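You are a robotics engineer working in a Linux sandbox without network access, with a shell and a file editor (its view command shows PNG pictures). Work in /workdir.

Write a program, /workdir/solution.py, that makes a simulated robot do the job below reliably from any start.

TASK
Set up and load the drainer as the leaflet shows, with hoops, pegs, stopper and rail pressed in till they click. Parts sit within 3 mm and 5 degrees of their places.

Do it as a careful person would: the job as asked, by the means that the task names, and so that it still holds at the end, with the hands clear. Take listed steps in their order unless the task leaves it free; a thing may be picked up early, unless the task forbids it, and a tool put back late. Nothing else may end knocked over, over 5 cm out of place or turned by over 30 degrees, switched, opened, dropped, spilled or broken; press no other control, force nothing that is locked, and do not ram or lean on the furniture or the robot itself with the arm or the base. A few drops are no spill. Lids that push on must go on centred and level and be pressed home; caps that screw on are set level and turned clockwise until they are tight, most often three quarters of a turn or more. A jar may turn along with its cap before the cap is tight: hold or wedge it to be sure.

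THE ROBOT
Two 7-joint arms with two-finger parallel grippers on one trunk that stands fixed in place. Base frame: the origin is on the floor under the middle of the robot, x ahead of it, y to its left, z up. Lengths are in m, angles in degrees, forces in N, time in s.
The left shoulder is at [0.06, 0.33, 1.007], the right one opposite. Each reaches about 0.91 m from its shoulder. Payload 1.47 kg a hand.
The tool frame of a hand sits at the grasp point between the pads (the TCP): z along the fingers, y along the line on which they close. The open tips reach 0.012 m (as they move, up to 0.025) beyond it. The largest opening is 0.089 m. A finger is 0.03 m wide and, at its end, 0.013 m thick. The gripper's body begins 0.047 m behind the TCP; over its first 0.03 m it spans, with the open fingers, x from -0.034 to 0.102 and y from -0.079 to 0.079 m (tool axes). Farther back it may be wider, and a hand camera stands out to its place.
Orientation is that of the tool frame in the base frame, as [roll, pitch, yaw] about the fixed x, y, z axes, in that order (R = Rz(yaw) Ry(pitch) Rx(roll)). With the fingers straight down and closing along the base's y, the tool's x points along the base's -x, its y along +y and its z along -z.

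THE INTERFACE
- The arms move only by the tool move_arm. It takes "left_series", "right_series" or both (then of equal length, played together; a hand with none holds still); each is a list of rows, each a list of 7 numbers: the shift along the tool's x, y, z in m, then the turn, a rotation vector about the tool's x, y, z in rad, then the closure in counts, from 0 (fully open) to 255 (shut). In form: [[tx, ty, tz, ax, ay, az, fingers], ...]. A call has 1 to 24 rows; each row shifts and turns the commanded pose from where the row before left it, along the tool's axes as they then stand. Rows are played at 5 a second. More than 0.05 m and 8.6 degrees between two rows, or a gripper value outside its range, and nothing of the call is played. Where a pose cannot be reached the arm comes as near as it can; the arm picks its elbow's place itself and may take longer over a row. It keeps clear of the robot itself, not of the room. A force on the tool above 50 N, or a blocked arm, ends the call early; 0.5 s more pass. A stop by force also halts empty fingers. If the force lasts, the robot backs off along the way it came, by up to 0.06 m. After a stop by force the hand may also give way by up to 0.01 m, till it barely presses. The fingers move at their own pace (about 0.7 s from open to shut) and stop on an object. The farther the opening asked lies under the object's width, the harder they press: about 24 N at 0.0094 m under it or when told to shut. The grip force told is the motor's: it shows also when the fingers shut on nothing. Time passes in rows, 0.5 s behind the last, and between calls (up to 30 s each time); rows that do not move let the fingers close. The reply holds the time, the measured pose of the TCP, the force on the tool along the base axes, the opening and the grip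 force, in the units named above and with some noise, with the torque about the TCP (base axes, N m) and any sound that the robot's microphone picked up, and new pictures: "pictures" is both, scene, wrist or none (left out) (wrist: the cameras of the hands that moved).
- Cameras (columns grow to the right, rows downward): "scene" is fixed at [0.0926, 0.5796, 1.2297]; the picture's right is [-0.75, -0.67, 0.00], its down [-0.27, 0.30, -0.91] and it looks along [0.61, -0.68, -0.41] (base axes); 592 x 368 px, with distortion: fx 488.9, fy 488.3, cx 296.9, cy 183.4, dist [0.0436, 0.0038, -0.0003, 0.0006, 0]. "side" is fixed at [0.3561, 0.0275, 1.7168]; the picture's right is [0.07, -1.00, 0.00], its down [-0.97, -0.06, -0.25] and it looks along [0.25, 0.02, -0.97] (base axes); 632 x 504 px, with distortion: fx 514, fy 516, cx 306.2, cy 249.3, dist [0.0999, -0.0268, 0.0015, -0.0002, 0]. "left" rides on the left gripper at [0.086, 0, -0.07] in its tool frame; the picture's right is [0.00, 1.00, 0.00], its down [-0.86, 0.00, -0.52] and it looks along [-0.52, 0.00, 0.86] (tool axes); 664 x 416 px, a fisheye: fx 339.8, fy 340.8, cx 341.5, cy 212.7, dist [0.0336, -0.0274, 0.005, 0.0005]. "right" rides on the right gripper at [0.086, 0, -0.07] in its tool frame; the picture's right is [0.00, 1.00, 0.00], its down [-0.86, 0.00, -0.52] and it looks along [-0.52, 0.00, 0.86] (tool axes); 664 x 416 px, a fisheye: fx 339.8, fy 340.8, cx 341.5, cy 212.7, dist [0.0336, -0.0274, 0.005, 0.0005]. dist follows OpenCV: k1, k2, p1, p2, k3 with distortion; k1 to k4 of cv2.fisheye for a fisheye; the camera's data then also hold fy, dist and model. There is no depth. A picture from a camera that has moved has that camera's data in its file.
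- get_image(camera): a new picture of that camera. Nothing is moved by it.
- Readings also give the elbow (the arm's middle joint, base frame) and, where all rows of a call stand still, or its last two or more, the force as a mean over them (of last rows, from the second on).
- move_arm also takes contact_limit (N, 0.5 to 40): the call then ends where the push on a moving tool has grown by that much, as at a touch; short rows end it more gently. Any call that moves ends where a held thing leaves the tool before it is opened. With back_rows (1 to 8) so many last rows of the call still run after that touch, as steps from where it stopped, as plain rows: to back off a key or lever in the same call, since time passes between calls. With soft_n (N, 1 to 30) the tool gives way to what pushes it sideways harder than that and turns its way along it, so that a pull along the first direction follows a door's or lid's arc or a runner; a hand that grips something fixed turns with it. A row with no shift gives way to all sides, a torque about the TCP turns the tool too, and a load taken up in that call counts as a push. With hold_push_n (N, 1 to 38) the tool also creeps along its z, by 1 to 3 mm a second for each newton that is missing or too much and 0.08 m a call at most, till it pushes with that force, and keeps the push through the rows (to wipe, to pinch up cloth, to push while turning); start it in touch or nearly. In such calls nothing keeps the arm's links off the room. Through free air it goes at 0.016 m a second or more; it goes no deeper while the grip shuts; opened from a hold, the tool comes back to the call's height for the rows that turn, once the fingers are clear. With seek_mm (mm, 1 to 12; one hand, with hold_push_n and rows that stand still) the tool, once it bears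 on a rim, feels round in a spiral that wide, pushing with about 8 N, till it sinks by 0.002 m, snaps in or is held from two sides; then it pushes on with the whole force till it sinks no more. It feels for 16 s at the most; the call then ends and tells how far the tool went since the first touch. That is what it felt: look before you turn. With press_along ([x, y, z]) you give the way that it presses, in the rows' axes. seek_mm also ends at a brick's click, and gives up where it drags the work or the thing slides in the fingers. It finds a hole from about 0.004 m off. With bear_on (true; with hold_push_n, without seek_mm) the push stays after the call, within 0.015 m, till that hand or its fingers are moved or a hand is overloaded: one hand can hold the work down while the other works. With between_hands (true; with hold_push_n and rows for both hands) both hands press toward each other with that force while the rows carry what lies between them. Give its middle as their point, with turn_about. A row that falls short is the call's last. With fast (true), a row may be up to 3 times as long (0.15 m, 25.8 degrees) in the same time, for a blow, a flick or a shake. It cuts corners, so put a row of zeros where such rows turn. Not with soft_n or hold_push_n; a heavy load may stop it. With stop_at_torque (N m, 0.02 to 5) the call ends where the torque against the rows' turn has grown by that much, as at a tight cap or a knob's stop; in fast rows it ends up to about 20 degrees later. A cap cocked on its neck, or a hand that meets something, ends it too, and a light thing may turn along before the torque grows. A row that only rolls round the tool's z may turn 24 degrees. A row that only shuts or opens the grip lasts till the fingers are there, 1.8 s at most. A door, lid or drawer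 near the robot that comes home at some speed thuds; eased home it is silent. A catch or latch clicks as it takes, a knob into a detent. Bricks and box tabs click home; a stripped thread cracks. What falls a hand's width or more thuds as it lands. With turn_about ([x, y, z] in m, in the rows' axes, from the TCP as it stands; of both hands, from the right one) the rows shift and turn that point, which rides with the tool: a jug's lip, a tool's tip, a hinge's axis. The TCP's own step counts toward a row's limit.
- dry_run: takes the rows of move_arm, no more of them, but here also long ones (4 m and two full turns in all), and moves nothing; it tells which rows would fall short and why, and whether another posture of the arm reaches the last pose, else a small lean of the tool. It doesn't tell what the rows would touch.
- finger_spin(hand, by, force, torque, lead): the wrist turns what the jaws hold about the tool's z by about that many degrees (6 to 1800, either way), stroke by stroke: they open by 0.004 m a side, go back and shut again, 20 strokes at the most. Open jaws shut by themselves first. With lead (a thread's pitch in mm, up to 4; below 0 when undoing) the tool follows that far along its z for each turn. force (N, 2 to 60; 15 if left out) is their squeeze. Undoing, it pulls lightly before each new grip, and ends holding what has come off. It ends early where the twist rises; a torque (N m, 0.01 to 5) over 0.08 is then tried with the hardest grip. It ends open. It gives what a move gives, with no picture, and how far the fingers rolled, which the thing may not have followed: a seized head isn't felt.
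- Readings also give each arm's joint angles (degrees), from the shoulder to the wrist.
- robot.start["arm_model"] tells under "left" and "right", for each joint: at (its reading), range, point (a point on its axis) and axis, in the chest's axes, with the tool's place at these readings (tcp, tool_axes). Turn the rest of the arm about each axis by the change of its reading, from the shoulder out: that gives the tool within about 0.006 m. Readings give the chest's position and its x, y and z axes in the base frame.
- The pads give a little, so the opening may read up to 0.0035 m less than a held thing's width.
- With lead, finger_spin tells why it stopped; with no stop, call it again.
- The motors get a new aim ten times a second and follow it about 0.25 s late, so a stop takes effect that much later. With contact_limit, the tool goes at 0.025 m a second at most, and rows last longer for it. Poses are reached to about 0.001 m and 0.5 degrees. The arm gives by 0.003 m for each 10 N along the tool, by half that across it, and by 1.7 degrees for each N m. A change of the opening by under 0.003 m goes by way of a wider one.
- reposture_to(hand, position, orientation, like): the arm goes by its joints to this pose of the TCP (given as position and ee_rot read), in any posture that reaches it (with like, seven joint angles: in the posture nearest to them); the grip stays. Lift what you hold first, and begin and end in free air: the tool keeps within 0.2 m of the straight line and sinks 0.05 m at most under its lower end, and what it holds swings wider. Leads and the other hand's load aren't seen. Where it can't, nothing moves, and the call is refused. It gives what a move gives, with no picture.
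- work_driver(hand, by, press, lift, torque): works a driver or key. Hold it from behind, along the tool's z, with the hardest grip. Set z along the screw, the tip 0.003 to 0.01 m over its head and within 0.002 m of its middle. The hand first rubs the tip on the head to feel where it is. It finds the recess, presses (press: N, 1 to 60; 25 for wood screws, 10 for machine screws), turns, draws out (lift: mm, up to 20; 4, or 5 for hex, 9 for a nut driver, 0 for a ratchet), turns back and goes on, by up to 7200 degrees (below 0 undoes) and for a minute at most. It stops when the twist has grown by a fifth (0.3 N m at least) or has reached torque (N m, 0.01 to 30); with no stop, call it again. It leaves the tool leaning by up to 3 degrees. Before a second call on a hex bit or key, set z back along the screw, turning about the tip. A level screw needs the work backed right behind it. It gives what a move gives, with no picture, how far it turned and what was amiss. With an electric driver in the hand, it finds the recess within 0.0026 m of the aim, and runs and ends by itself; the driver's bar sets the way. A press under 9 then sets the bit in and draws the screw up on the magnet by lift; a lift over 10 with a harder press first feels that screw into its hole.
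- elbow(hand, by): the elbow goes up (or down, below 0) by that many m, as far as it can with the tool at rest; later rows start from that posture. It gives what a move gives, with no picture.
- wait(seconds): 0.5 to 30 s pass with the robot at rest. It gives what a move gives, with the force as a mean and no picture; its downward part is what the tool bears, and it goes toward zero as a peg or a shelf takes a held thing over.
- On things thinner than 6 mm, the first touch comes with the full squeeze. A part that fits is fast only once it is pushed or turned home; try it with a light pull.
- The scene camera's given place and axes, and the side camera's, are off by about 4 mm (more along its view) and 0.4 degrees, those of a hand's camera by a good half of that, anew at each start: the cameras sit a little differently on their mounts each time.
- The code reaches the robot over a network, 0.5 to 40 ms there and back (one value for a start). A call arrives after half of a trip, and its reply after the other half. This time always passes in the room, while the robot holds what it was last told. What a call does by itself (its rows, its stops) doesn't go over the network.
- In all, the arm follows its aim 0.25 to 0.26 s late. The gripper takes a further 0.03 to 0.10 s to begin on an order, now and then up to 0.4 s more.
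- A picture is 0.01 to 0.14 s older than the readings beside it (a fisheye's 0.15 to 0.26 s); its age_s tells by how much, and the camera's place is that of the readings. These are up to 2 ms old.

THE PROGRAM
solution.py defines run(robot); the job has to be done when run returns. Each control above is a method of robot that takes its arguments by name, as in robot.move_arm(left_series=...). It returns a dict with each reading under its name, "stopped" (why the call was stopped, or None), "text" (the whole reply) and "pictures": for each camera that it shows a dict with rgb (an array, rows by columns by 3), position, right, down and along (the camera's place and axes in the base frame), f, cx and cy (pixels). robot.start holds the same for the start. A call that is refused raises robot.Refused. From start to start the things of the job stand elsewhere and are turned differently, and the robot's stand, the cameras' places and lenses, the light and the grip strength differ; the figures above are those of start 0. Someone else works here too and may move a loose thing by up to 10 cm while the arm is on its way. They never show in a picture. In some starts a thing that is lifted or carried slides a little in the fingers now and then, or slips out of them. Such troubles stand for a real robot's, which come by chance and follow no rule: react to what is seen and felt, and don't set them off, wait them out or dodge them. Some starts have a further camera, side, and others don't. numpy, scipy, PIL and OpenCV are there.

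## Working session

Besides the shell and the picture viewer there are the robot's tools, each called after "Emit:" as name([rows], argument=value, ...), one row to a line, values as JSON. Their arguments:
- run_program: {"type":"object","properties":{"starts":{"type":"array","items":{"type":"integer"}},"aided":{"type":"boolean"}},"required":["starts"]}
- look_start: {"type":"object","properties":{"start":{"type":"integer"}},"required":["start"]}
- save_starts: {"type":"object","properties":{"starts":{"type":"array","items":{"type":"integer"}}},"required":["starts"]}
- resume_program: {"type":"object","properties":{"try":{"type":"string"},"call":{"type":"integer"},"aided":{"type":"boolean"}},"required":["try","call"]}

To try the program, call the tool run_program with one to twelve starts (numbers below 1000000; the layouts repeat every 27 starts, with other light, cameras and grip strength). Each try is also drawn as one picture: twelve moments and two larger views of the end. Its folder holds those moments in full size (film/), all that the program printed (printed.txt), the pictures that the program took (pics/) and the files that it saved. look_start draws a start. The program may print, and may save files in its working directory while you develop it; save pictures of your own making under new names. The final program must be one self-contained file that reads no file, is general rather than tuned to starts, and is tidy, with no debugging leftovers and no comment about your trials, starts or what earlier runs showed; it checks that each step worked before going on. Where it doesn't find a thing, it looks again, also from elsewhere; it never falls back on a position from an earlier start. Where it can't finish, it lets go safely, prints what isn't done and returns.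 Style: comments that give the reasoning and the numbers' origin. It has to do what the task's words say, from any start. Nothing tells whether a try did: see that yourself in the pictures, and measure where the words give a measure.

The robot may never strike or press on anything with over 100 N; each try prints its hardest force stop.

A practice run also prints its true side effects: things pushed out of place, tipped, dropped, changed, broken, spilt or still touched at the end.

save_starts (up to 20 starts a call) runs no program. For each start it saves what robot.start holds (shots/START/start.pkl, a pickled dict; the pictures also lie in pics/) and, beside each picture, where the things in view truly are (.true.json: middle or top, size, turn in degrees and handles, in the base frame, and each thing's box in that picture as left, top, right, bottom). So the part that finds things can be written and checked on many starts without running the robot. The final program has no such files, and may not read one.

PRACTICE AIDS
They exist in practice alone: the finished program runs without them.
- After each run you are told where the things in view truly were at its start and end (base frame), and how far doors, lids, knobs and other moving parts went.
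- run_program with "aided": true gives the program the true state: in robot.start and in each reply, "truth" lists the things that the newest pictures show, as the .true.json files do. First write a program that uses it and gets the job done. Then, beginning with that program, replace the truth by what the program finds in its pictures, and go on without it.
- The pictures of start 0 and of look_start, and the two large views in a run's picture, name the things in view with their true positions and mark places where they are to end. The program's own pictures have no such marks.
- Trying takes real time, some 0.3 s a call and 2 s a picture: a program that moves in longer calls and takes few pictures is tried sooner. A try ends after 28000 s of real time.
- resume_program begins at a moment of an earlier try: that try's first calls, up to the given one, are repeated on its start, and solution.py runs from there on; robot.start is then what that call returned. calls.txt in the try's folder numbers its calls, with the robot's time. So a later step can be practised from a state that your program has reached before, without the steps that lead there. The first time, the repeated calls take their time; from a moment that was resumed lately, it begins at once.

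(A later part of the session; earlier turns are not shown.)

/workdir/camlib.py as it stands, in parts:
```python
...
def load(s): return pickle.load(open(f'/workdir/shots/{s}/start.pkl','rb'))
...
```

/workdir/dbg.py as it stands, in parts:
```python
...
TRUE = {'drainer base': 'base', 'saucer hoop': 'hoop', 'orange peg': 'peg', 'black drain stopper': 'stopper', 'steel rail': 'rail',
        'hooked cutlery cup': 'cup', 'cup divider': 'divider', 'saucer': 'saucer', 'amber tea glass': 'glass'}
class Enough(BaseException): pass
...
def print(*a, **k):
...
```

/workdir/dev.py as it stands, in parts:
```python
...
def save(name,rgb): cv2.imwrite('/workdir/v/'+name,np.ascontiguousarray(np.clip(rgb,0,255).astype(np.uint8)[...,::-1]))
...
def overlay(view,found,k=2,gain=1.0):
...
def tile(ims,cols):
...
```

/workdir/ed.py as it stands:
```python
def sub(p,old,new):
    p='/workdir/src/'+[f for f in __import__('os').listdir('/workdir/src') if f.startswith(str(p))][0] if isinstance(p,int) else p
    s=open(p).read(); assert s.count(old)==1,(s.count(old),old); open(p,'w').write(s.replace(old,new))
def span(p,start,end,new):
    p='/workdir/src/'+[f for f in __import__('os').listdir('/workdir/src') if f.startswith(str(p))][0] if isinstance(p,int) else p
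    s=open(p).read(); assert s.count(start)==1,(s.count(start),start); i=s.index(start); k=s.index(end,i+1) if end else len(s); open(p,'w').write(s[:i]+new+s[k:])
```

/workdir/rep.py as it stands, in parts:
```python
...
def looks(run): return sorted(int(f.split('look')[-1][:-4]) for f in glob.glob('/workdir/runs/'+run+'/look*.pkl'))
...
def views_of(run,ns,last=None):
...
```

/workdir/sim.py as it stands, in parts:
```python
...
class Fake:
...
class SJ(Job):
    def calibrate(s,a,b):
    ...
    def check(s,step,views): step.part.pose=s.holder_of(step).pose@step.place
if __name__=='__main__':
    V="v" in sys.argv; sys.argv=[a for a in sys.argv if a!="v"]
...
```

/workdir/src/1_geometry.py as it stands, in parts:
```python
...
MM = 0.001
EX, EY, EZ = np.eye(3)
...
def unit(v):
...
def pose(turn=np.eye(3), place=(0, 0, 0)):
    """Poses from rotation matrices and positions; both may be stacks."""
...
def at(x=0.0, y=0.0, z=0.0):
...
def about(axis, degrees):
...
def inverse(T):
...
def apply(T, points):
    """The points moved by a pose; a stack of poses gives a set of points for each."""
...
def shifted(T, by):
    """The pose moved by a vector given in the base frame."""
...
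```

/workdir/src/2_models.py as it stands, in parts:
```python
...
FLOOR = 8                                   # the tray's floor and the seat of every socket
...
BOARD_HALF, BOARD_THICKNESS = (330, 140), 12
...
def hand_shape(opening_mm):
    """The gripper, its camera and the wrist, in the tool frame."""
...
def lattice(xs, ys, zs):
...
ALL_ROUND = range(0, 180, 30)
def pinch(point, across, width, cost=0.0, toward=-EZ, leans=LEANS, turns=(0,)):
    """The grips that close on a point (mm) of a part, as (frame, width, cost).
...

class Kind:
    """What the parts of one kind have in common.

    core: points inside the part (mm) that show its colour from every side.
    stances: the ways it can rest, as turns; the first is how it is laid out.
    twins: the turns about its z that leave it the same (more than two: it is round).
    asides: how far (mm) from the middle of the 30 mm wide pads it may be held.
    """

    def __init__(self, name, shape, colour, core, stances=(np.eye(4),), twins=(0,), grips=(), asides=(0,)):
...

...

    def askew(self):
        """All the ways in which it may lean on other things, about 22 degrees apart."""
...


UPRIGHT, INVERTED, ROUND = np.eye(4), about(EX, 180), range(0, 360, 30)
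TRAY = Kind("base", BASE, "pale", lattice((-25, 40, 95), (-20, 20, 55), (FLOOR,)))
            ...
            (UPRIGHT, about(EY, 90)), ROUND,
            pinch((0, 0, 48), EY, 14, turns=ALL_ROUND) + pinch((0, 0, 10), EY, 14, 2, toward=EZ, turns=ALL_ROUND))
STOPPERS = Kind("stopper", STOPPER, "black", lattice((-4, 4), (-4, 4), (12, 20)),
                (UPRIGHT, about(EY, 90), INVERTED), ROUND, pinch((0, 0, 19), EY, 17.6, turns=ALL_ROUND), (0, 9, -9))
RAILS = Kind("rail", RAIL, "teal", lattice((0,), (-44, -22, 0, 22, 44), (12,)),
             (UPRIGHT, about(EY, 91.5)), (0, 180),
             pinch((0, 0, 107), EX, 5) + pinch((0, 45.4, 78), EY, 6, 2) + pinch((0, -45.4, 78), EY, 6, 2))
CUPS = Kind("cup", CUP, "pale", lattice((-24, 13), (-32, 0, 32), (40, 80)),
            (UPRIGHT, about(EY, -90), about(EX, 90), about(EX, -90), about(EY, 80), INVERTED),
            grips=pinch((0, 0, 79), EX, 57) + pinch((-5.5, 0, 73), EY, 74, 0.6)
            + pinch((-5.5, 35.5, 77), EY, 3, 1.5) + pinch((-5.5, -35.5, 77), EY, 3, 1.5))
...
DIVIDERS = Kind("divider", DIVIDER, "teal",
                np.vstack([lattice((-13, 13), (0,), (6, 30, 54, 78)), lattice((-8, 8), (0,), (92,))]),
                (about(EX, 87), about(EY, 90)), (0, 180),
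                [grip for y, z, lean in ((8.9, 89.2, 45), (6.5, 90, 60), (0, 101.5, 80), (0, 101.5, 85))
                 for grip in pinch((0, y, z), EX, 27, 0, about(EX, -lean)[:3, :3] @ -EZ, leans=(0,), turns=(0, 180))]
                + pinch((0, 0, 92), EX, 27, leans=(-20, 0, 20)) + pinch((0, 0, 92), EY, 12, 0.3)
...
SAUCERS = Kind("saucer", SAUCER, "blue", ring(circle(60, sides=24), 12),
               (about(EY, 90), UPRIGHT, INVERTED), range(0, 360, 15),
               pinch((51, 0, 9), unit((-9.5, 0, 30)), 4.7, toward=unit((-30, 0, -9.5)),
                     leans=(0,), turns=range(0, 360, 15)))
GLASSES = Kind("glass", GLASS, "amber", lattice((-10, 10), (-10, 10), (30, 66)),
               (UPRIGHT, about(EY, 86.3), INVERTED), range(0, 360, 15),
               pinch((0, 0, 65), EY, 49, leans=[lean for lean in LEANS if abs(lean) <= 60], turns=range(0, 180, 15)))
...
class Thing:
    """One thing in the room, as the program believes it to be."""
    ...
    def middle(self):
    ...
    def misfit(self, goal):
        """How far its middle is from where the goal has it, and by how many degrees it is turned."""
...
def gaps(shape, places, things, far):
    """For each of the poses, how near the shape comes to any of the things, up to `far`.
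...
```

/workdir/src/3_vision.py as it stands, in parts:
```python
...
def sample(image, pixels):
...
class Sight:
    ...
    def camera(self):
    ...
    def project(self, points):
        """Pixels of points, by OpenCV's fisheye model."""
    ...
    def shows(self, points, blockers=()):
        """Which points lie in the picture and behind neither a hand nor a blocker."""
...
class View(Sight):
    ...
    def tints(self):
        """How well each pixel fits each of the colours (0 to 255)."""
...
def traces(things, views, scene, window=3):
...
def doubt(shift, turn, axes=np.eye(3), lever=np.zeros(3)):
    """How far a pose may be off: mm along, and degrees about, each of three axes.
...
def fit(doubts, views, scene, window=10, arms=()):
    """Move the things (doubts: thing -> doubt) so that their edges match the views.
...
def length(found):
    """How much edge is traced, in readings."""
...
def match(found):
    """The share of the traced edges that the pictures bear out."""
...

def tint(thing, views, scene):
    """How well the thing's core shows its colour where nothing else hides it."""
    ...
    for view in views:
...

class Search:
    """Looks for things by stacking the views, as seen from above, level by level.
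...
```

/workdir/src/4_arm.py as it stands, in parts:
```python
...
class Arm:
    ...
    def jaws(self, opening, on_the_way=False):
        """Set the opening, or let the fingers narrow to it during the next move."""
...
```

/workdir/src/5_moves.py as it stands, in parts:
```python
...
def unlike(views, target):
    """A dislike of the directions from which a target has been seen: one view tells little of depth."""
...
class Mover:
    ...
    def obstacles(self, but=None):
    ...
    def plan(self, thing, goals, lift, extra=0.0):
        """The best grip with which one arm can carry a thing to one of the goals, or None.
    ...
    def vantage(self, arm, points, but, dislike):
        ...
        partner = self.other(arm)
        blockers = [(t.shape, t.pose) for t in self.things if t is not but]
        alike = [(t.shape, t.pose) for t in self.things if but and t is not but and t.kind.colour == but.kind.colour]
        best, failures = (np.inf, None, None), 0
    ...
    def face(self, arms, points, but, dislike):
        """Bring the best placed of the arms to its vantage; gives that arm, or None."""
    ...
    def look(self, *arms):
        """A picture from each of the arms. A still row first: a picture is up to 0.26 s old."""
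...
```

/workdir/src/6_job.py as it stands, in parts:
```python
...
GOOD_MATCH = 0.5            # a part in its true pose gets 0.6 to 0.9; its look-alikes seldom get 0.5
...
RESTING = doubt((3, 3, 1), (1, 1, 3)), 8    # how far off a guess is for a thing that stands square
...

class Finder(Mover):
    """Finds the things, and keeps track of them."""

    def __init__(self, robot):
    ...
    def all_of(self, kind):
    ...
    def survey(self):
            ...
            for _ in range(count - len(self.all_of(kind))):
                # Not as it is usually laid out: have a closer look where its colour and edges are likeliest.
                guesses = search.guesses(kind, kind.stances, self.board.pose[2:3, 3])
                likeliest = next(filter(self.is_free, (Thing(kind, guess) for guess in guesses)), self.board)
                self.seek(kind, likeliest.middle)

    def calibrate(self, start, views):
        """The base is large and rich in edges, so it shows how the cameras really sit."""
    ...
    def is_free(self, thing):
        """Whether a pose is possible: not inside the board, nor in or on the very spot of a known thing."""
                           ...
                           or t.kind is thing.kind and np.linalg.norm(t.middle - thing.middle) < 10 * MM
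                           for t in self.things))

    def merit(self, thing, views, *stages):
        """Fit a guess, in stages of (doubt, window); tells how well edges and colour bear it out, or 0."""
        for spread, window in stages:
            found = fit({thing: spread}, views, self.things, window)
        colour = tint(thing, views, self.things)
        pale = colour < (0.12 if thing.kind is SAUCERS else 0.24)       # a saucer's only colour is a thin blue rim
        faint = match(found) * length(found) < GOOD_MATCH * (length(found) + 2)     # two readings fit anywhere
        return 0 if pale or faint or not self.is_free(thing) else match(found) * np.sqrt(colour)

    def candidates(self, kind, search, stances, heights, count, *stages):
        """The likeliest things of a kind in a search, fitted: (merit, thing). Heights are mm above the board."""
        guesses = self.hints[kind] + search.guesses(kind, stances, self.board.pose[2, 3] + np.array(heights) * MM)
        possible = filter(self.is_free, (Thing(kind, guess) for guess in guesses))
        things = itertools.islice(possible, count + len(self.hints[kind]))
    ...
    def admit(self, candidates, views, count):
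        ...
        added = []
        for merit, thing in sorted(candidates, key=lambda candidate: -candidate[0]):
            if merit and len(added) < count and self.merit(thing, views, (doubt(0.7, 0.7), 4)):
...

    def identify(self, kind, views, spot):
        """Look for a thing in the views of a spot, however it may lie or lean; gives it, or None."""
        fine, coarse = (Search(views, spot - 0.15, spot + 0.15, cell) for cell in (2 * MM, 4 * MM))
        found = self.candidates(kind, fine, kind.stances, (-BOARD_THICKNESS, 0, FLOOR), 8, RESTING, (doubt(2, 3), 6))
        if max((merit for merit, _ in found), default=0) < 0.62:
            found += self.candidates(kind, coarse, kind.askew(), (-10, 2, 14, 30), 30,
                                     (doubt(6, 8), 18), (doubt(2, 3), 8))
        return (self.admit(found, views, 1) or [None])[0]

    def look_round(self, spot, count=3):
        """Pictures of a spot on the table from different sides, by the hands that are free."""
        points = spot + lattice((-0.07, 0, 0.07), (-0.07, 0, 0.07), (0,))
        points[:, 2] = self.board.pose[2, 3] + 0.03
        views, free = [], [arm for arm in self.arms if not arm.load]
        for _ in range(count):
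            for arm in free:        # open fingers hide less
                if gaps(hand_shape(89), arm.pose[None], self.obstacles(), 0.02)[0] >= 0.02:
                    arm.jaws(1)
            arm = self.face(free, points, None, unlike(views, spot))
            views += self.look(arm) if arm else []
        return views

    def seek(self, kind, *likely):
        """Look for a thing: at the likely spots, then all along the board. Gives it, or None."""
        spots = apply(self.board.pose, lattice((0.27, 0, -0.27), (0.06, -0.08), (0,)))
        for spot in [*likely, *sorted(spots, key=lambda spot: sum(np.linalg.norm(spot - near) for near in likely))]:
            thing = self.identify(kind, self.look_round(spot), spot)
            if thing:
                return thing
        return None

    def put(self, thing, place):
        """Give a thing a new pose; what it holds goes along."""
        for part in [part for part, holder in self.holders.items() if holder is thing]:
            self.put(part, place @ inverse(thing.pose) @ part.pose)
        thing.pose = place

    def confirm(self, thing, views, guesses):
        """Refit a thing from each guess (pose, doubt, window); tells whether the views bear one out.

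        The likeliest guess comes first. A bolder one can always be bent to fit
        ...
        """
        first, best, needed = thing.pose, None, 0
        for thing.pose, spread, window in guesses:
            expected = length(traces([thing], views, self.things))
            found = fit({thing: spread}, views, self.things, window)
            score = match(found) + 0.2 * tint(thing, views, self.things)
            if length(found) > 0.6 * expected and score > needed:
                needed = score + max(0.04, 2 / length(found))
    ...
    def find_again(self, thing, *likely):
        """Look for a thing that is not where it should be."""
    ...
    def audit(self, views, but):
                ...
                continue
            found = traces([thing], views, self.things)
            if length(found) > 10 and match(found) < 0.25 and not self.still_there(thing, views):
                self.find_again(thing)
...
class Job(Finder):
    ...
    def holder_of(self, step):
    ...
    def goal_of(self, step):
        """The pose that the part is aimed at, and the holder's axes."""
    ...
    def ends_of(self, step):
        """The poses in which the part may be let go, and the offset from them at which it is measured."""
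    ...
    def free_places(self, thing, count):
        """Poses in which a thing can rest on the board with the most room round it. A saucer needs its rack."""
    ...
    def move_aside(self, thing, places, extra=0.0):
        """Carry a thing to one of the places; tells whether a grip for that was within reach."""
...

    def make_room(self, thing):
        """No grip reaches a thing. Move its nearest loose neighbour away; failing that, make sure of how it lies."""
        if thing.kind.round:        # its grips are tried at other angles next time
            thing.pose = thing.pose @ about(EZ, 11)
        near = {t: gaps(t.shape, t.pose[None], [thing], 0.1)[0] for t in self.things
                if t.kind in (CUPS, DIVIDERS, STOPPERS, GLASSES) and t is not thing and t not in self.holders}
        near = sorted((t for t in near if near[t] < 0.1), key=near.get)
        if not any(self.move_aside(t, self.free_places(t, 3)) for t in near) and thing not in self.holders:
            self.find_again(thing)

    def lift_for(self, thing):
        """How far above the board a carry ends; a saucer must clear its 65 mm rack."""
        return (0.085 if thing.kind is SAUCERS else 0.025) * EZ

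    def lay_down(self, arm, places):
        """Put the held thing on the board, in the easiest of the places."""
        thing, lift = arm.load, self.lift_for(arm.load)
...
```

```bash
cd /workdir && export OMP_NUM_THREADS=1 OPENBLAS_NUM_THREADS=1 && cat > t92.py <<'EOF'
from cal import *
run='060_start200'; L=looks(run); print(L)
j,_,_=load(run,L[8]); ims=[]
_,_,tr=load(run,148 if 148 in L else [n for n in L if n>144][0]); 
T=[t for t in tr if t['name']=='cup divider']; print(T)
jj,_,_=load(run,[n for n in L if n>150][0]); D=jj.all_of(DIVIDERS)[0]; print(D.pose)
j,V=views_of(run,L[:23],L[8])
for v,n in zip(V,L):
    F=traces([D],[v],j.things); s=v.shows(D.middle[None])[0]
    print(n,v.arm.side,(v.camera[:3,3]).round(2),s,'len %.1f match %.2f tint %.2f'%(length(F),match(F),tint(D,[v],j.things)))
    if s: im=overlay(v,[],2,1.5,(D.middle,60)); cv2.putText(im,str(n),(5,18),0,0.6,(255,0,0),2); ims.append(im)
save('a.png',tile(ims,5))
EOF
python3 t92.py
```

```text
[2, 6, 8, 12, 16, 18, 22, 24, 26, 29, 32, 33, 35, 39, 41, 43, 47, 49, 53, 55, 57, 59, 61, 66, 75, 86, 89, 102, 113, 115, 117, 119, 121, 125, 127, 139, 142, 144, 145, 146, 148, 151, 159]
[{'name': 'cup divider', 'centre': [0.652, -0.343, 0.758], 'size': [0.037, 0.012, 0.099], 'yaw': 62.0, 'tilt': 90, 'foot_top_z': [0.74, 0.777]}]
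[[ 0.01  0.01  1.    0.6 ]
 [-0.16  0.99 -0.01 -0.35]
 [-0.99 -0.16  0.01  0.76]
 [ 0.    0.    0.    1.  ]]
2 left [0.53 0.1  1.05] True len 1.4 match 0.83 tint 0.67
6 left [0.75 0.04 1.05] False len 0.0 match 0.00 tint 0.00
8 left [0.79 0.27 1.04] False len 0.0 match 0.00 tint 0.00
12 left [0.6  0.38 1.06] False len 0.0 match 0.00 tint 0.00
16 right [ 0.53 -0.1   1.05] False len 0.0 match 0.00 tint 0.00
18 right [ 0.75 -0.04  1.05] False len 0.0 match 0.00 tint 0.00
22 right [ 0.79 -0.27  1.04] True len 3.9 match 0.52 tint 0.95
24 right [ 0.6  -0.38  1.06] True len 13.6 match 0.67 tint 0.10
26 right [ 0.62 -0.16  0.96] False len 0.0 match 0.00 tint 0.00
29 left [0.65 0.15 0.97] False len 1.1 match 0.93 tint 0.92
32 right [ 0.79 -0.08  0.97] False len 0.0 match 0.00 tint 0.00
33 right [ 0.79 -0.08  0.97] False len 0.0 match 0.00 tint 0.00
35 right [0.64 0.13 0.97] False len 0.0 match 0.00 tint 0.02
39 left [ 0.62 -0.18  0.92] False len 0.0 match 0.00 tint 0.00
41 left [ 0.6  -0.08  1.01] False len 0.0 match 0.00 tint 0.00
43 left [0.58 0.15 0.97] True len 0.0 match 0.00 tint 0.72
47 right [ 0.38 -0.01  0.92] True len 3.7 match 0.79 tint 0.52
49 left [0.77 0.32 1.01] False len 0.0 match 0.00 tint 0.00
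53 left [0.67 0.45 0.92] True len 1.7 match 0.79 tint 0.71
55 right [0.53 0.21 1.01] False len 0.0 match 0.00 tint 0.00
57 right [ 0.64 -0.3   1.01] True len 6.4 match 0.67 tint 0.35
59 left [ 0.64 -0.    0.88] True len 4.1 match 0.81 tint 0.81
61 right [ 0.8  -0.3   1.01] True len 8.1 match 0.59 tint 0.34
```

View /workdir/v/a.png

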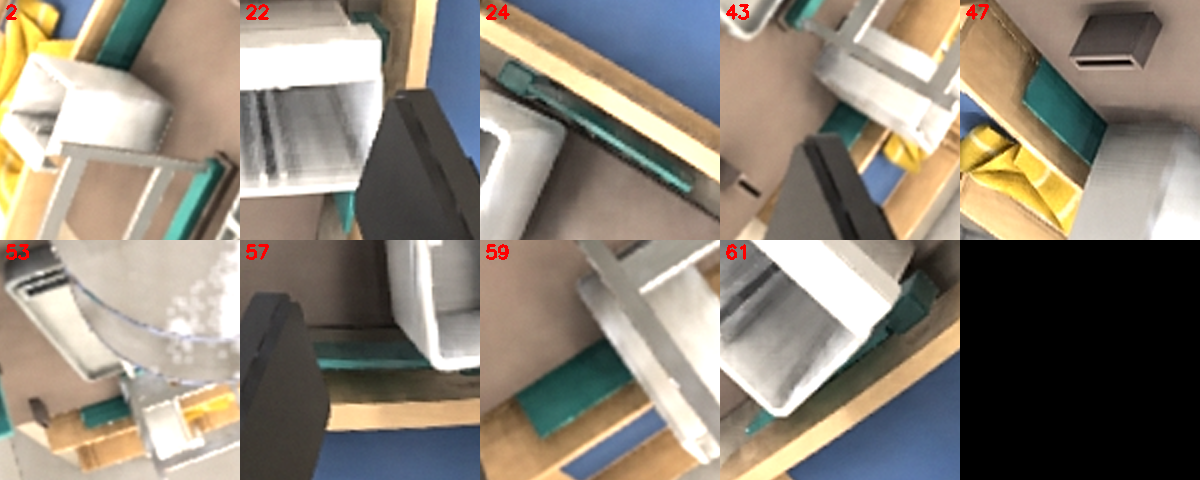

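```bash
cd /workdir && grep -H "not where it had been\|did not close well\|met something\|no grip on" runs/0[3-5]*/printed.txt | sed 's/runs\///;s/\/printed.txt//' | awk -F: '{k=$1":"$2":"$3; c[k]++} END{for(k in c) print k, c[k]}' | sort | cut -c1-130; cat x90.py | head -50
```

```text
031_start5:rail: the rail was not where it had been 1
036_start19:divider: no grip on the divider is within reach 7
036_start19:rail: the divider was not where it had been 1
036_start22:divider: the hand met something on its way to the divider 2
036_start22:rail: the divider was not where it had been 1
036_start22:rail: the rail was not where it had been 1
036_start9:divider: no grip on the divider is within reach 6
036_start9:rail: the divider was not where it had been 1
040_start3:cup: the cup was not where it had been 1
040_start3:cup: the hand met something on its way to the cup 1
040_start7:cup: the cup was not where it had been 1
040_start7:cup: the fingers did not close well on the cup 1
041_start62:stopper: no grip on the stopper is within reach 8
041_start67:stopper: the fingers did not close well on the stopper 1
041_start67:stopper: the stopper was not where it had been 1
041_start69:saucer: the fingers did not close well on the saucer 3
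041_start69:saucer: the hand met something on its way to the saucer 4
041_start77:stopper: no grip on the stopper is within reach 8
051_start89:saucer: the hand did not close well on the saucer 1
051_start93:cup: the hand met something on its way to the cup 1
053_start38:divider: the hand did not close well on the divider 1
053_start86:saucer: no grip on the saucer was within reach 8
055_start22:peg: no grip on the peg was within reach 1
057_start0:peg: no grip on the peg was within reach 1
057_start0:peg: the hand met something on its way to the divider 2
057_start9:peg: the base was not where it had been 1
058_start200:divider: no grip on the divider was within reach 8
058_start200:divider: the divider was not where it had been 1
058_start200:divider: the hand did not close well on the glass 1
058_start201:cup: the hand met something on its way to the cup 1
058_start203:peg: the base is not where it had been 6
058_start207:stopper: no grip on the stopper was within reach 8
058_start207:stopper: the hand did not close well on the stopper 1
058_start207:stopper: the stopper was not where it had been 1
058_start209:glass: the hand did not close well on the glass 1

# drop every first-lifted part of the listed kinds from a low height
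DROPS = 'hoop peg rail'
_dropped = collections.Counter()
_rng = np.random.default_rng(int(abs(time.time())) % 1000)
def _drop(job, r, dt, thing, grip):
    name = thing.kind.name
    if name in DROPS and _dropped[name] < 1:
        _dropped[name] += 1
        arm = grip.arm
        h = _rng.uniform(5, 35); d = _rng.normal(0, 2, 2)
        log('   DROP', name, h, d)
        arm.move(line(arm.aim, shifted(arm.aim, np.r_[d, h] * MM), 0.01))
        arm.load = None; arm.jaws(arm.width + 0.012); arm.load = thing
        arm.jaws(0)
wrap(Job, 'fetch', after=_drop)
```

```bash
cd /workdir && python3 - <<'EOF'
import glob,os
for s in (201,209):
    print(s,' '.join(os.path.basename(f)[:-4].replace('_left','L').replace('_right','R') for f in sorted(glob.glob('runs/058_start%d/pics/*.png'%s))))
EOF
sed -n 128,146p runs/058_start207/calls.txt | tr '\n' ';'; python3 mont.py b.png 0.48 4 $(ls runs/058_start209/pics/*.png | tail -22 | head -12)
```

```text
201 000L 000R 000_scene 000_side 005L 007L 013L 016L 021R 024R 030R 032R 035L 048L 048R 060L 060R 065L 077L 077R 094L 094R 100L 111L 111R 122L 122R 127L 136L 136R 149L 149R 152L 160L 160R 171L 171R 176R 188L 188R 198L 198R 201R 209L 209R 221L 221R 224R 232R 234R 236L 241R 251L 251R 262L 262R 268L 280R 282L 282R 292L 292R 295L 302L 302R 319L 319R 322L 329L 329R 346L 346R 350R 361L 361R 372L 372R 376L 388L 388R 398L 398R 402L 404R 406L
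209 000L 000R 000_scene 000_side 002L 008L 010L 016L 021R 024R 029R 032R 035L 045L 045R 057L 057R 064L 077L 077R 088L 088R 094L 105L 105R 116L 116R 121L 130L 130R 143L 143R 146L 156L 156R 167L 167R 169R 182L 182R 192L 192R 195R 203L 203R 214L 214R 217R 227L 227R 238L 238R 242R 254L 256L 256R 272L 272R 282R 298R 300R 302R 308L 319R 322L 322R 337L 337R 350R 366R 368R 370R 376L 387R 390L 390R 400L 400R 402L 409L 409R 426L 426R 429L 436L 436R 453L 453R 456R 469L 469R 479L 479R 483L 494L 497R 501L 503R 514L 514R 524L 524R 530R 531R 533R
128 283.9 s move_arm;129 286.4 s move_arm;130 287.9 s move_arm;131 288.6 s move_arm;132 289.8 s move_arm;133 290.9 s move_arm;134 293.5 s move_arm;135 295.0 s move_arm;136 296.2 s move_arm;137 296.9 s move_arm;138 297.6 s move_arm;139 298.4 s move_arm;140 299.1 s move_arm;141 303.0 s move_arm;142 304.7 s move_arm;143 305.8 s move_arm;144 307.4 s move_arm;145 308.1 s move_arm;146 314.6 s move_arm;
```

View /workdir/v/b.png

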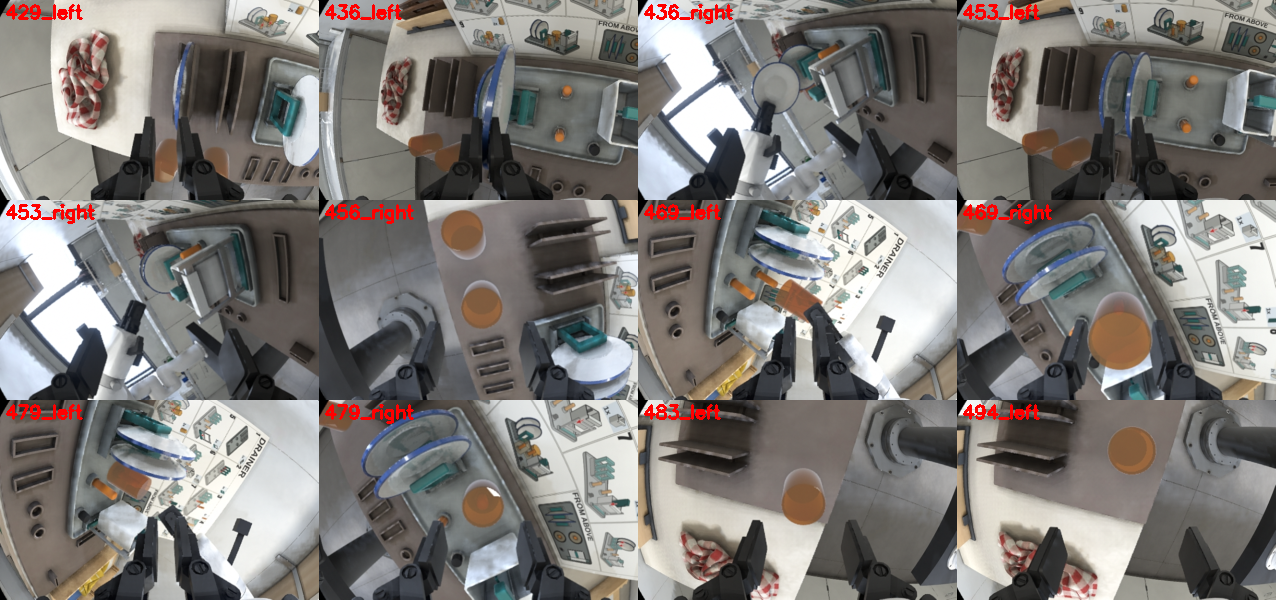

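```bash
cd /workdir && export OMP_NUM_THREADS=1 OPENBLAS_NUM_THREADS=1 && cat > t93.py <<'EOF'
"""Random resting poses near where a part starts: is there a grip to the goal, or at least to a free place?"""
from sim import *
name,count,seed=sys.argv[1],int(sys.argv[2]),int(sys.argv[3]); rng=np.random.default_rng(seed); stats=collections.Counter()
def scene(n,name):
    r=Fake(n); j=SJ(r); r.job=j; j.n=n; j.calibrate(0,0)
    step=[s for s in j.steps if s.kind.name==name][0]
    for s in j.steps[:j.steps.index(step)]:
        t=[t for t in j.all_of(s.kind) if t not in j.holders][0]; t.pose=j.goal_of(s)[0]; s.part=t; j.holders[t]=j.holder_of(s)
    return j,step,[t for t in j.all_of(step.kind) if t not in j.holders][0]
if __name__=='__main__':
  t0=time.time()
  for k in range(count):
    n=int(rng.integers(27)); j,step,t=scene(n,name); first=t.middle; others=j.obstacles(t)
    st=int(rng.choice([int(c) for c in sys.argv[4]]))
    for _ in range(400):
        a=rng.uniform(0,7); xy=first[:2]+rng.uniform(0.02,0.11)*np.array([np.cos(a),np.sin(a)])
        loc=apply(inverse(j.board.pose),np.r_[xy,0]); z=0.752 if abs(loc[0])<0.33 and abs(loc[1])<0.14 else 0.74
        t.pose=at(*xy,z)@about(EZ,rng.uniform(0,360))@t.kind.stances[st]
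        g=gaps(t.shape,shifted(t.pose,1.5*MM*EZ)[None],others,0.02)[0]
        side=gaps(t.shape,shifted(t.pose,4*MM*EZ)[None],others,0.02)[0]
        if g>0 and loc[1]>-0.15 and side<3.9*MM: break
    else: continue
    direct=j.plan(t,*j.ends_of(step)); aside=direct or j.plan(t,j.free_places(t,2),j.lift_for(t))
    res='direct' if direct else 'aside' if aside else 'none'; stats[st,res]+=1
    if res=='none': print('  none: layout',n,'stance',st,'board',(loc[:2]*1e3).round(),'z',z,'axis',t.pose[:3,2],'near',[(o.kind.name,round(gaps(t.shape,shifted(t.pose,4*MM*EZ)[None],[o],0.03)[0]*1e3)) for o in others if gaps(t.shape,shifted(t.pose,4*MM*EZ)[None],[o],0.03)[0]<0.025],flush=True)
    if time.time()-t0>150: break
  print(name,sorted(stats.items()))
EOF
(timeout 250 python3 t93.py stopper 70 1 011 > sa0.txt 2>&1 & (timeout 120 python3 t93.py glass 25 2 01; timeout 120 python3 t93.py cup 15 3 0123) > sa1.txt 2>&1; wait); cat sa0.txt sa1.txt
```

```text
  none: layout 1 stance 1 board [277. -79.] z 0.752 axis [0.67 0.74 0.  ] near [('board', 2), ('room', 16)]
  none: layout 13 stance 1 board [208. -75.] z 0.752 axis [-0.64  0.77  0.  ] near [('board', 1), ('room', 16)]
  none: layout 11 stance 1 board [225. 165.] z 0.74 axis [-1.    0.04  0.  ] near [('board', 13), ('room', 1)]
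  none: layout 9 stance 1 board [ 98. -95.] z 0.752 axis [ 0.85 -0.52  0.  ] near [('divider', 2), ('board', 3), ('room', 16)]
  none: layout 7 stance 1 board [167.  67.] z 0.752 axis [0.95 0.32 0.  ] near [('base', 16), ('rail', 3), ('board', 0), ('room', 16)]
  none: layout 2 stance 1 board [-209.  -14.] z 0.752 axis [-0.96 -0.27  0.  ] near [('saucer', 15), ('board', 3), ('room', 16)]
stopper [((0, 'direct'), 2), ((1, 'aside'), 4), ((1, 'none'), 6)]
  none: layout 7 stance 1 board [-158.  -98.] z 0.752 axis [-0.04  1.    0.06] near [('board', 4), ('room', 16)]
  none: layout 25 stance 1 board [-249.  -39.] z 0.752 axis [0.62 0.78 0.06] near [('glass', 3), ('board', 4), ('room', 16)]
  none: layout 5 stance 1 board [-211.  -81.] z 0.752 axis [ 0.83 -0.55  0.06] near [('glass', 2), ('board', 4), ('room', 16)]
  none: layout 21 stance 1 board [-175.  -25.] z 0.752 axis [ 0.38 -0.92  0.06] near [('base', 2), ('board', 2), ('room', 16)]
  none: layout 8 stance 1 board [-237.  -34.] z 0.752 axis [-0.05  1.    0.06] near [('glass', 1), ('board', 4), ('room', 16)]
glass [((0, 'direct'), 15), ((1, 'aside'), 2), ((1, 'direct'), 3), ((1, 'none'), 5)]
  none: layout 23 stance 3 board [301.  10.] z 0.752 axis [ 0.01 -1.    0.  ] near [('divider', 25), ('board', 4), ('room', 2)]
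  none: layout 0 stance 1 board [298.  37.] z 0.752 axis [ 0.23 -0.97  0.  ] near [('board', 4), ('room', 2)]
  none: layout 18 stance 3 board [318.   2.] z 0.752 axis [-1.    0.04  0.  ] near [('board', 4), ('room', 0)]
  none: layout 21 stance 1 board [ 311. -139.] z 0.752 axis [ 0.99 -0.16  0.  ] near [('board', 4), ('room', 2)]
  none: layout 16 stance 1 board [241.  68.] z 0.752 axis [0.14 0.99 0.  ] near [('board', 0), ('room', 16)]
  none: layout 0 stance 1 board [247.  90.] z 0.752 axis [ 0.92 -0.4   0.  ] near [('board', 1), ('room', 15)]
cup [((0, 'direct'), 5), ((1, 'aside'), 1), ((1, 'none'), 4), ((2, 'aside'), 1), ((3, 'direct'), 2), ((3, 'none'), 2)]
```

```bash
cd /workdir && export OMP_NUM_THREADS=1 OPENBLAS_NUM_THREADS=1 && cat > t92.py <<'EOF'
from cal import *
run='060_start200'; L=looks(run)
jj,_,_=load(run,151); D=jj.all_of(DIVIDERS)[0]
G={'a':([57,59,61],61),'b':([117,119,121],121),'c':([139,142,144],144),'d':([145,146,148],148),'s':(L[:8],26)}
for key in sys.argv[1:]:
    ns,last=G[key]; j,V=views_of(run,ns,last); j.things=[t for t in j.things if t.kind is not DIVIDERS]
    spot=np.array([0.656,-0.275,0.75]) if key in 'as' else np.array([0.68,-0.25,0.77]) if key=='b' else D.middle
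    fine, coarse = (Search(V, spot - 0.15, spot + 0.15, cell) for cell in (2 * MM, 4 * MM)); kind=DIVIDERS
    A = j.candidates(kind, fine, kind.stances, (-BOARD_THICKNESS, 0, FLOOR), 8, RESTING, (doubt(2, 3), 6))
    B = j.candidates(kind, coarse, kind.askew(), (-10, 2, 14, 30), 30, (doubt(6, 8), 18), (doubt(2, 3), 8))
    T=Thing(kind,D.pose); C=[(j.merit(T,V,(doubt(2,3),6)),T)]
    print('==',key)
    for tag,lst in (('true',C),('fine',A),('askew',B)):
        for m,t in sorted(lst,key=lambda p:-p[0])[:4]:
            if m or tag=='true':
                F=traces([t],V,j.things); print('  ',tag,'%.2f'%m,'err',((t.middle-D.middle)*1e3).round(),'z',t.pose[:3,2],'match %.2f len %.0f'%(match(F),length(F)),np.array([match([f]) for f in F]),'tint',np.array([tint(t,[v],j.things) for v in V]),'gap %.1f'%(1e3*gaps(t.shape,t.pose[None],j.obstacles(),0.03)[0]),flush=True)
EOF
(timeout 250 python3 t92.py a b s > sa0.txt 2>&1 & timeout 250 python3 t92.py c d > sa1.txt 2>&1; wait); cat sa0.txt sa1.txt
```

```text
== a
   true 0.48 err [ 0.  1. -1.] z [ 1.   -0.01 -0.01] match 0.71 len 18 [0.68 0.85 0.66] tint [0.24 0.8  0.32] gap -0.9
   fine 0.39 err [ 1.  3. -1.] z [-1.    0.08  0.  ] match 0.64 len 20 [0.75 0.53 0.62] tint [0.23 0.84 0.14] gap -2.4
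   fine 0.35 err [-4.  6. 15.] z [-1.    0.03  0.01] match 0.65 len 22 [0.85 0.59 0.57] tint [0.27 0.36 0.22] gap 3.2
   askew 0.46 err [ 66. 167.  16.] z [1.   0.01 0.01] match 0.66 len 43 [0.59 0.73 0.64] tint [0.34 0.68 0.38] gap -3.5
   askew 0.38 err [ 52. 145.  27.] z [ 1.   -0.    0.01] match 0.65 len 44 [0.75 0.6  0.58] tint [0.38 0.   0.54] gap -0.9
   askew 0.38 err [ 52. 145.  27.] z [ 1.   -0.01  0.  ] match 0.64 len 46 [0.72 0.6  0.61] tint [0.38 0.   0.54] gap -1.0
   askew 0.37 err [ 66. 157.  26.] z [ 1.  0. -0.] match 0.74 len 31 [0.71 0.82 0.65] tint [0.1  0.61 0.03] gap -5.8
== b
   true 0.66 err [-0. -0.  1.] z [ 1.    0.01 -0.  ] match 0.77 len 29 [0.81 0.82 0.67] tint [0.82 0.69 0.7 ] gap -1.5
   fine 0.77 err [-0.  2. -0.] z [ 1.   -0.01  0.  ] match 0.88 len 23 [0.89 0.88 0.87] tint [0.64 0.85 0.87] gap -0.2
   fine 0.46 err [-1. -5.  0.] z [ 1.   -0.   -0.01] match 0.58 len 37 [0.67 0.56 0.53] tint [0.35 0.75 0.7 ] gap -15.6
   fine 0.44 err [-1.  0.  4.] z [1.   0.06 0.07] match 0.57 len 39 [0.57 0.63 0.53] tint [0.33 0.75 0.7 ] gap -13.3
   fine 0.36 err [-10.  12.  12.] z [-1.   -0.03 -0.01] match 0.55 len 28 [0.7  0.44 0.54] tint [0.55 0.35 0.43] gap -0.2
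   askew 0.77 err [-0.  2. -0.] z [ 1.   -0.01  0.  ] match 0.88 len 23 [0.9  0.88 0.87] tint [0.64 0.85 0.87] gap -0.3
   askew 0.68 err [-0.  1.  2.] z [1.   0.01 0.01] match 0.78 len 29 [0.86 0.77 0.69] tint [0.84 0.69 0.72] gap -0.7
   askew 0.66 err [-0.  0.  1.] z [ 1.    0.01 -0.  ] match 0.77 len 29 [0.82 0.82 0.67] tint [0.83 0.69 0.71] gap -1.1
   askew 0.57 err [  0. -12.   2.] z [0.99 0.07 0.09] match 0.65 len 36 [0.8  0.6  0.59] tint [0.77 0.82 0.68] gap -14.6
== s
   true 0.43 err [-1.  1. -0.] z [ 1.   -0.01  0.01] match 0.79 len 19 [0.93 0.61 0.83] tint [0.6  0.   0.   0.   0.   0.   0.95 0.11] gap -0.4
   fine 0.27 err [ 5. -2. 21.] z [-1.    0.05 -0.03] match 0.55 len 22 [0.42 0.56 0.57] tint [0.6  0.   0.   0.   0.   0.   0.   0.19] gap 1.7
   askew 0.31 err [ 64. 163.  15.] z [0.99 0.09 0.09] match 0.55 len 58 [0.51 0.76 0.55 0.29 0.73 0.57 0.48] tint [0.62 0.7  0.32 0.   0.13 0.17 0.11 0.34] gap -3.3
== c
   true 0.00 err [-0.  1.  0.] z [1.   0.02 0.02] match 0.54 len 48 [0.84 0.33 0.49] tint [0.68 0.   0.  ] gap -0.6
   askew 0.32 err [-0. -5.  4.] z [ 1.   -0.    0.01] match 0.62 len 47 [0.79 0.55 0.52] tint [0.78 0.   0.  ] gap -13.0
   askew 0.31 err [-0. -3.  3.] z [ 1.  0. -0.] match 0.61 len 47 [0.74 0.57 0.52] tint [0.76 0.   0.  ] gap -11.3
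   askew 0.29 err [-1. -5.  3.] z [ 1.   -0.02 -0.01] match 0.56 len 48 [0.8  0.48 0.42] tint [0.82 0.   0.  ] gap -9.5
   askew 0.29 err [-0. -4.  4.] z [-1. -0.  0.] match 0.57 len 49 [0.68 0.56 0.48] tint [0.79 0.   0.  ] gap -12.9
== d
   true 0.35 err [ 0. -0.  0.] z [ 1.   -0.01  0.01] match 0.63 len 47 [0.55 0.63 0.69] tint [0.   0.71 0.22] gap -0.8
   fine 0.35 err [ 0.  2. -0.] z [ 1.   -0.02 -0.  ] match 0.62 len 40 [0.51 0.93 0.53] tint [0.   0.66 0.3 ] gap -0.1
   askew 0.35 err [ 0. -0.  0.] z [ 1.   -0.01  0.01] match 0.63 len 47 [0.55 0.63 0.69] tint [0.   0.71 0.22] gap -0.8
   askew 0.33 err [-1. -5.  2.] z [ 1.   -0.01  0.  ] match 0.61 len 47 [0.56 0.68 0.58] tint [0.   0.79 0.1 ] gap -8.8
   askew 0.31 err [-1. -4.  2.] z [-1.   -0.01  0.01] match 0.55 len 48 [0.48 0.58 0.6 ] tint [0.   0.81 0.12] gap -8.3
   askew 0.29 err [-0.  4.  7.] z [ 1.   -0.01 -0.01] match 0.58 len 41 [0.36 0.69 0.7 ] tint [0.   0.38 0.35] gap 0.2
```

```bash
cd /workdir && export OMP_NUM_THREADS=1 OPENBLAS_NUM_THREADS=1 && cat > e15.py <<'EOF'
from ed import *
# colour
span(3, 'def tint(thing, views, scene):', 'class Search:', '''def tint(thing, views, scene, alike=()):
    """How well the thing's core shows its colour where nothing else hides it.

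    Before one of the things that are alike, the colour proves little. Nor does a plate that is seen edge on.
    """
    core, values, weights = apply(thing.pose, thing.kind.core), [], []
    blockers = [(t.shape, t.pose) for t in scene if t is not thing]
    for view in views:
        points = core[view.shows(core + 0.5 * MM * EZ, blockers)]
        if len(points):
            rays = unit(points - view.camera[:3, 3])
            telling = view.shows(points + 0.2 * rays, [(t.shape, t.pose) for t in alike])
            fits = sample(view.tints[..., thing.kind.colour], view.project(points)[None])[0] / 255
            values.append(np.minimum(fits, np.where(telling | (not alike), 1, 0.25)))
            weights.append(0.1 + np.abs(rays @ thing.pose[:3, 1]) * (thing.kind is DIVIDERS))
    return np.average(np.concatenate(values), weights=np.concatenate(weights)) if values else 0.0


''')
span(6, '''                # Not as it is usually laid out''', '''    def calibrate''', '''                # Not as it is usually laid out: have a closer look where its colour and edges are likeliest.
                found = self.candidates(kind, search, kind.stances, (0, -BOARD_THICKNESS), 20, RESTING)
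                self.seek(kind, *(thing.middle for _, thing in ranked(found)[:1]))

''')
sub(6, '''

class Finder(Mover):''', '''

def ranked(candidates):
    return sorted(candidates, key=lambda candidate: -candidate[0])


class Finder(Mover):''')
sub(6, '''                           for t in self.things))

    def merit''', '''                           for t in self.obstacles()))

    def merit''')
span(6, '''    def merit(self''', '''    def candidates''', '''    def merit(self, thing, views, *stages):
        """Fit a guess, in stages of (doubt, window); tells how well edges and colour bear it out, or 0."""
        scene = self.obstacles()
        for spread, window in stages:
            found = fit({thing: spread}, views, scene, window)
        colour = tint(thing, views, scene, [t for t in self.things
                                            if t.kind.colour == thing.kind.colour and t.kind is not TRAY])
        pale = colour < (0.12 if thing.kind is SAUCERS else 0.24)       # a saucer's only colour is a thin blue rim
        faint = match(found) * length(found) < GOOD_MATCH * (length(found) + 2)     # two readings fit anywhere
        afloat = gaps(thing.shape, thing.pose[None], scene, 6 * MM)[0] >= 6 * MM    # twice the error of a poor fit
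        return 0 if pale or faint or afloat or not self.is_free(thing) else match(found) * np.sqrt(colour)

''')
sub(6, 'for merit, thing in sorted(candidates, key=lambda candidate: -candidate[0]):', 'for merit, thing in ranked(candidates):')
span(6, '''    def identify(self''', '''    def put(self''', '''    def identify(self, kind, views, spot):
        """The likeliest thing of a kind in the views of a spot, however it may lie or lean: (merit, thing)."""
        fine, coarse = (Search(views, spot - 0.15, spot + 0.15, cell) for cell in (2 * MM, 4 * MM))
        found = self.candidates(kind, fine, kind.stances, (-BOARD_THICKNESS, 0, FLOOR), 8, RESTING, (doubt(2, 3), 6))
        if max((merit for merit, _ in found), default=0) < 0.62:
            found += self.candidates(kind, coarse, kind.askew(), (-10, 2, 14, 30), 30,
                                     (doubt(6, 8), 18), (doubt(2, 3), 8))
        return ranked([(0, None), *found])[0]

    def look_round(self, spot, count=3, size=0.07, earlier=()):
        """Pictures of a spot on the table from different sides, by the hands that are free."""
        points = spot + lattice((-size, 0, size), (-size, 0, size), (0,))
        points[:, 2] = self.board.pose[2, 3] + 0.03
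        views, free = [], [arm for arm in self.arms if not arm.load]
        for _ in range(count):
            for arm in free:        # open fingers hide less
                if gaps(hand_shape(89), arm.pose[None], self.obstacles(), 0.02)[0] >= 0.02:
                    arm.jaws(1)
            arm = self.face(free, points, None, unlike([*earlier, *views], spot))
            views += self.look(arm) if arm else []
        return views

    def seek(self, kind, *likely):
        """Look for a thing: at the likely spots, then all along the board. Gives it, or None.

        A part in plain view gets a merit of 0.6 to 0.8 (a saucer, with its little colour, 0.5), a look-alike
        under 0.5. What gets less is looked at from more sides, and is taken only if there is nothing better.
        """
        spots = apply(self.board.pose, lattice((0.27, 0, -0.27), (0.06, -0.08), (0,)))
        found, sure = [(0, None)], 0.42 if kind is SAUCERS else 0.53
        for spot in [*likely, *sorted(spots, key=lambda spot: sum(np.linalg.norm(spot - near) for near in likely))]:
            views = self.look_round(spot)
            merit, thing = self.identify(kind, views, spot)
            if 0 < merit < sure:
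                if any(t and np.linalg.norm(t.middle - thing.middle) < 0.02 for _, t in found):
                    continue
                views += self.look_round(thing.middle, 2, 0.03, views)
                merit, thing = self.identify(kind, views, thing.middle)
            found.append((merit, thing))
            if merit >= sure:
                break
        thing = ranked(found)[0][1]
        self.things += [thing] if thing else []
        return thing

''')
sub(6, '''            expected = length(traces([thing], views, self.things))
            found = fit({thing: spread}, views, self.things, window)
            score = match(found) + 0.2 * tint(thing, views, self.things)
''', '''            expected = length(traces([thing], views, scene))
            found = fit({thing: spread}, views, scene, window)
            score = match(found) + 0.2 * tint(thing, views, scene)
''')
sub(6, '''        first, best, needed = thing.pose, None, 0
''', '''        first, best, needed, scene = thing.pose, None, 0, self.obstacles()
''')
sub(6, '''            found = traces([thing], views, self.things)
            if length(found) > 10''', '''            found = traces([thing], views, self.obstacles())
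            if length(found) > 10''')
sub(5, '''        blockers = [(t.shape, t.pose) for t in self.things if t is not but]
''', '''        blockers = [(t.shape, t.pose) for t in self.obstacles(but)]
''')
# grips
sub(2, '''class Kind:''', '''def end_to_end(height):
    """The grips on the ends of a round part that lies on its side; they close above its axis and the board's holders."""
    return pinch((-4, 0, height / 2), EZ, height, 3, toward=EX, leans=(0,), turns=range(0, 360, 30))


class Kind:''')
sub(2, '''pinch((0, 0, 10), EY, 14, 2, toward=EZ, turns=ALL_ROUND))
''', '''pinch((0, 0, 10), EY, 14, 2, toward=EZ, turns=ALL_ROUND)
            + end_to_end(57.7))
''')
sub(2, '''                (UPRIGHT, about(EY, 90), INVERTED), ROUND, pinch((0, 0, 19), EY, 17.6, turns=ALL_ROUND), (0, 9, -9))
''', '''                (UPRIGHT, about(EY, 90), INVERTED), ROUND,
                pinch((0, 0, 19), EY, 17.6, turns=ALL_ROUND) + end_to_end(23.6), (0, 9, -9))
''')
span(6, '''    def make_room(self''', '''    def lift_for''', '''    def make_room(self, thing):
        """No grip will do for a thing. If it does lie as was thought, move it or else a loose neighbour away."""
        known = thing.pose
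        if thing not in self.holders:
            self.find_again(thing)
        if thing not in self.things or thing.misfit(known)[0] > 0.01:
            return
        if thing.kind.round:        # its grips are tried at other angles next time
            thing.pose = thing.pose @ about(EZ, 11)
        near = {t: gaps(t.shape, t.pose[None], [thing], 0.1)[0] for t in self.things
                if t.kind in (CUPS, DIVIDERS, STOPPERS, GLASSES) and t is not thing and t not in self.holders}
        for other in [thing, *sorted((t for t in near if near[t] < 0.1), key=near.get)]:
            if self.move_aside(other, self.free_places(other, 3)):
                return

''')
EOF
python3 e15.py; awk 'length>120{print FILENAME":"FNR": "$0}' src/*.py; (timeout 250 python3 t92.py a b s > sa0.txt 2>&1 & (timeout 250 python3 t92.py c d; timeout 100 python3 t93.py stopper 70 1 011) > sa1.txt 2>&1; wait); cat sa0.txt sa1.txt | cut -c1-170
```

```text
src/2_models.py:125:     """The grips on the ends of a round part that lies on its side; they close above its axis and the board's holders."""
== a
   true 0.64 err [ 0.  0. -1.] z [ 1.   -0.   -0.01] match 0.69 len 18 [0.65 0.86 0.64] tint [0.33 0.8  0.31] gap -0.9
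   fine 0.48 err [ 1.  2. -1.] z [-1.    0.08 -0.  ] match 0.62 len 19 [0.73 0.54 0.59] tint [0.22 0.84 0.14] gap -2.4
   fine 0.37 err [-4.  6. 15.] z [-1.    0.03  0.01] match 0.65 len 22 [0.85 0.59 0.57] tint [0.28 0.36 0.22] gap 3.2
== b
   true 0.70 err [-1.  2. -0.] z [ 1.   -0.02  0.01] match 0.76 len 25 [0.68 0.79 0.83] tint [0.7  0.74 0.77] gap -0.9
   fine 0.78 err [-0.  2. -0.] z [ 1.   -0.01  0.  ] match 0.88 len 23 [0.89 0.88 0.87] tint [0.65 0.85 0.87] gap -0.3
   fine 0.36 err [-10.  12.  12.] z [-1.   -0.03 -0.01] match 0.55 len 28 [0.7  0.44 0.54] tint [0.56 0.35 0.43] gap -0.2
   askew 0.78 err [-0.  2. -0.] z [ 1.   -0.01  0.  ] match 0.88 len 23 [0.9  0.88 0.87] tint [0.65 0.85 0.87] gap -0.3
   askew 0.67 err [-0.  1.  2.] z [1.   0.01 0.01] match 0.78 len 29 [0.86 0.77 0.69] tint [0.84 0.7  0.73] gap -0.7
   askew 0.50 err [-1.  6. 12.] z [ 0.96 -0.16 -0.23] match 0.64 len 35 [0.89 0.62 0.42] tint [0.85 0.57 0.61] gap -4.2
   askew 0.49 err [-16.  16.  16.] z [-0.98 -0.11 -0.14] match 0.62 len 33 [0.91 0.65 0.48] tint [0.77 0.66 0.57] gap 1.9
== s
   true 0.56 err [-1. -1.  1.] z [ 1.    0.   -0.02] match 0.54 len 19 [0.81 0.71 0.47] tint [0.71 0.   0.   0.   0.   0.   0.78 0.09] gap -1.6
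   fine 0.35 err [-16.   2.  -0.] z [-1.    0.01  0.01] match 0.60 len 19 [0.76 0.   0.11 0.34 0.72] tint [0.84 0.   0.   0.   0.   0.   0.31 0.14] gap -0.9
   fine 0.34 err [ 4. -3. 20.] z [-1.    0.01 -0.06] match 0.63 len 21 [0.45 0.56 0.69] tint [0.6  0.   0.   0.   0.   0.   0.   0.11] gap -1.2
   fine 0.31 err [-38.   3.  -1.] z [ 1.   -0.1  -0.01] match 0.53 len 22 [0.61 0.58 0.54 0.31 0.56] tint [0.72 0.   0.   0.   0.   0.   0.   0.13] gap -1.0
== c
   true 0.70 err [-0.  0.  1.] z [1.   0.01 0.01] match 0.49 len 48 [0.83 0.31 0.33] tint [0.71 0.   0.  ] gap -0.6
   fine 0.69 err [1. 3. 0.] z [-1.   -0.01 -0.01] match 0.39 len 43 [0.85 0.2  0.31] tint [0.66 0.   0.  ] gap 0.0
   fine 0.53 err [-15.   4.   1.] z [-1.   -0.02 -0.03] match 0.43 len 43 [0.75 0.36 0.3 ] tint [0.5 0.  0. ] gap 0.2
== d
   true 0.66 err [0. 1. 0.] z [ 1.   -0.01 -0.01] match 0.57 len 46 [0.37 0.65 0.67] tint [0.   0.7  0.27] gap -0.2
   fine 0.74 err [-0.  2. -0.] z [ 1.   -0.02 -0.01] match 0.61 len 40 [0.47 0.92 0.53] tint [0.   0.66 0.31] gap -0.3
   fine 0.37 err [ 3. -5. 13.] z [ 1.   -0.02 -0.01] match 0.50 len 46 [0.14 0.7  0.6 ] tint [0.   0.38 0.05] gap -4.3
   fine 0.35 err [-14.  -1.   9.] z [ 1.   -0.01 -0.05] match 0.45 len 47 [0.29 0.57 0.47] tint [0.   0.27 0.1 ] gap -1.3
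   fine 0.31 err [20. -5. 13.] z [ 1.   -0.01 -0.02] match 0.49 len 46 [0.16 0.62 0.63] tint [0.   0.3  0.07] gap -4.2
   askew 0.74 err [-0.  2. -0.] z [ 1.   -0.02 -0.01] match 0.61 len 40 [0.48 0.92 0.54] tint [0.   0.66 0.31] gap -0.3
   askew 0.64 err [-0. -1.  0.] z [ 1.   -0.01 -0.  ] match 0.61 len 47 [0.62 0.8  0.41] tint [0.   0.74 0.2 ] gap -2.7
   askew 0.63 err [-0. -0. -1.] z [1.   0.02 0.03] match 0.54 len 45 [0.34 0.65 0.63] tint [0.   0.7  0.14] gap -2.2
   askew 0.52 err [-0. -3. -3.] z [-1.   -0.04 -0.04] match 0.47 len 48 [0.27 0.64 0.52] tint [0.   0.73 0.12] gap -3.8
```

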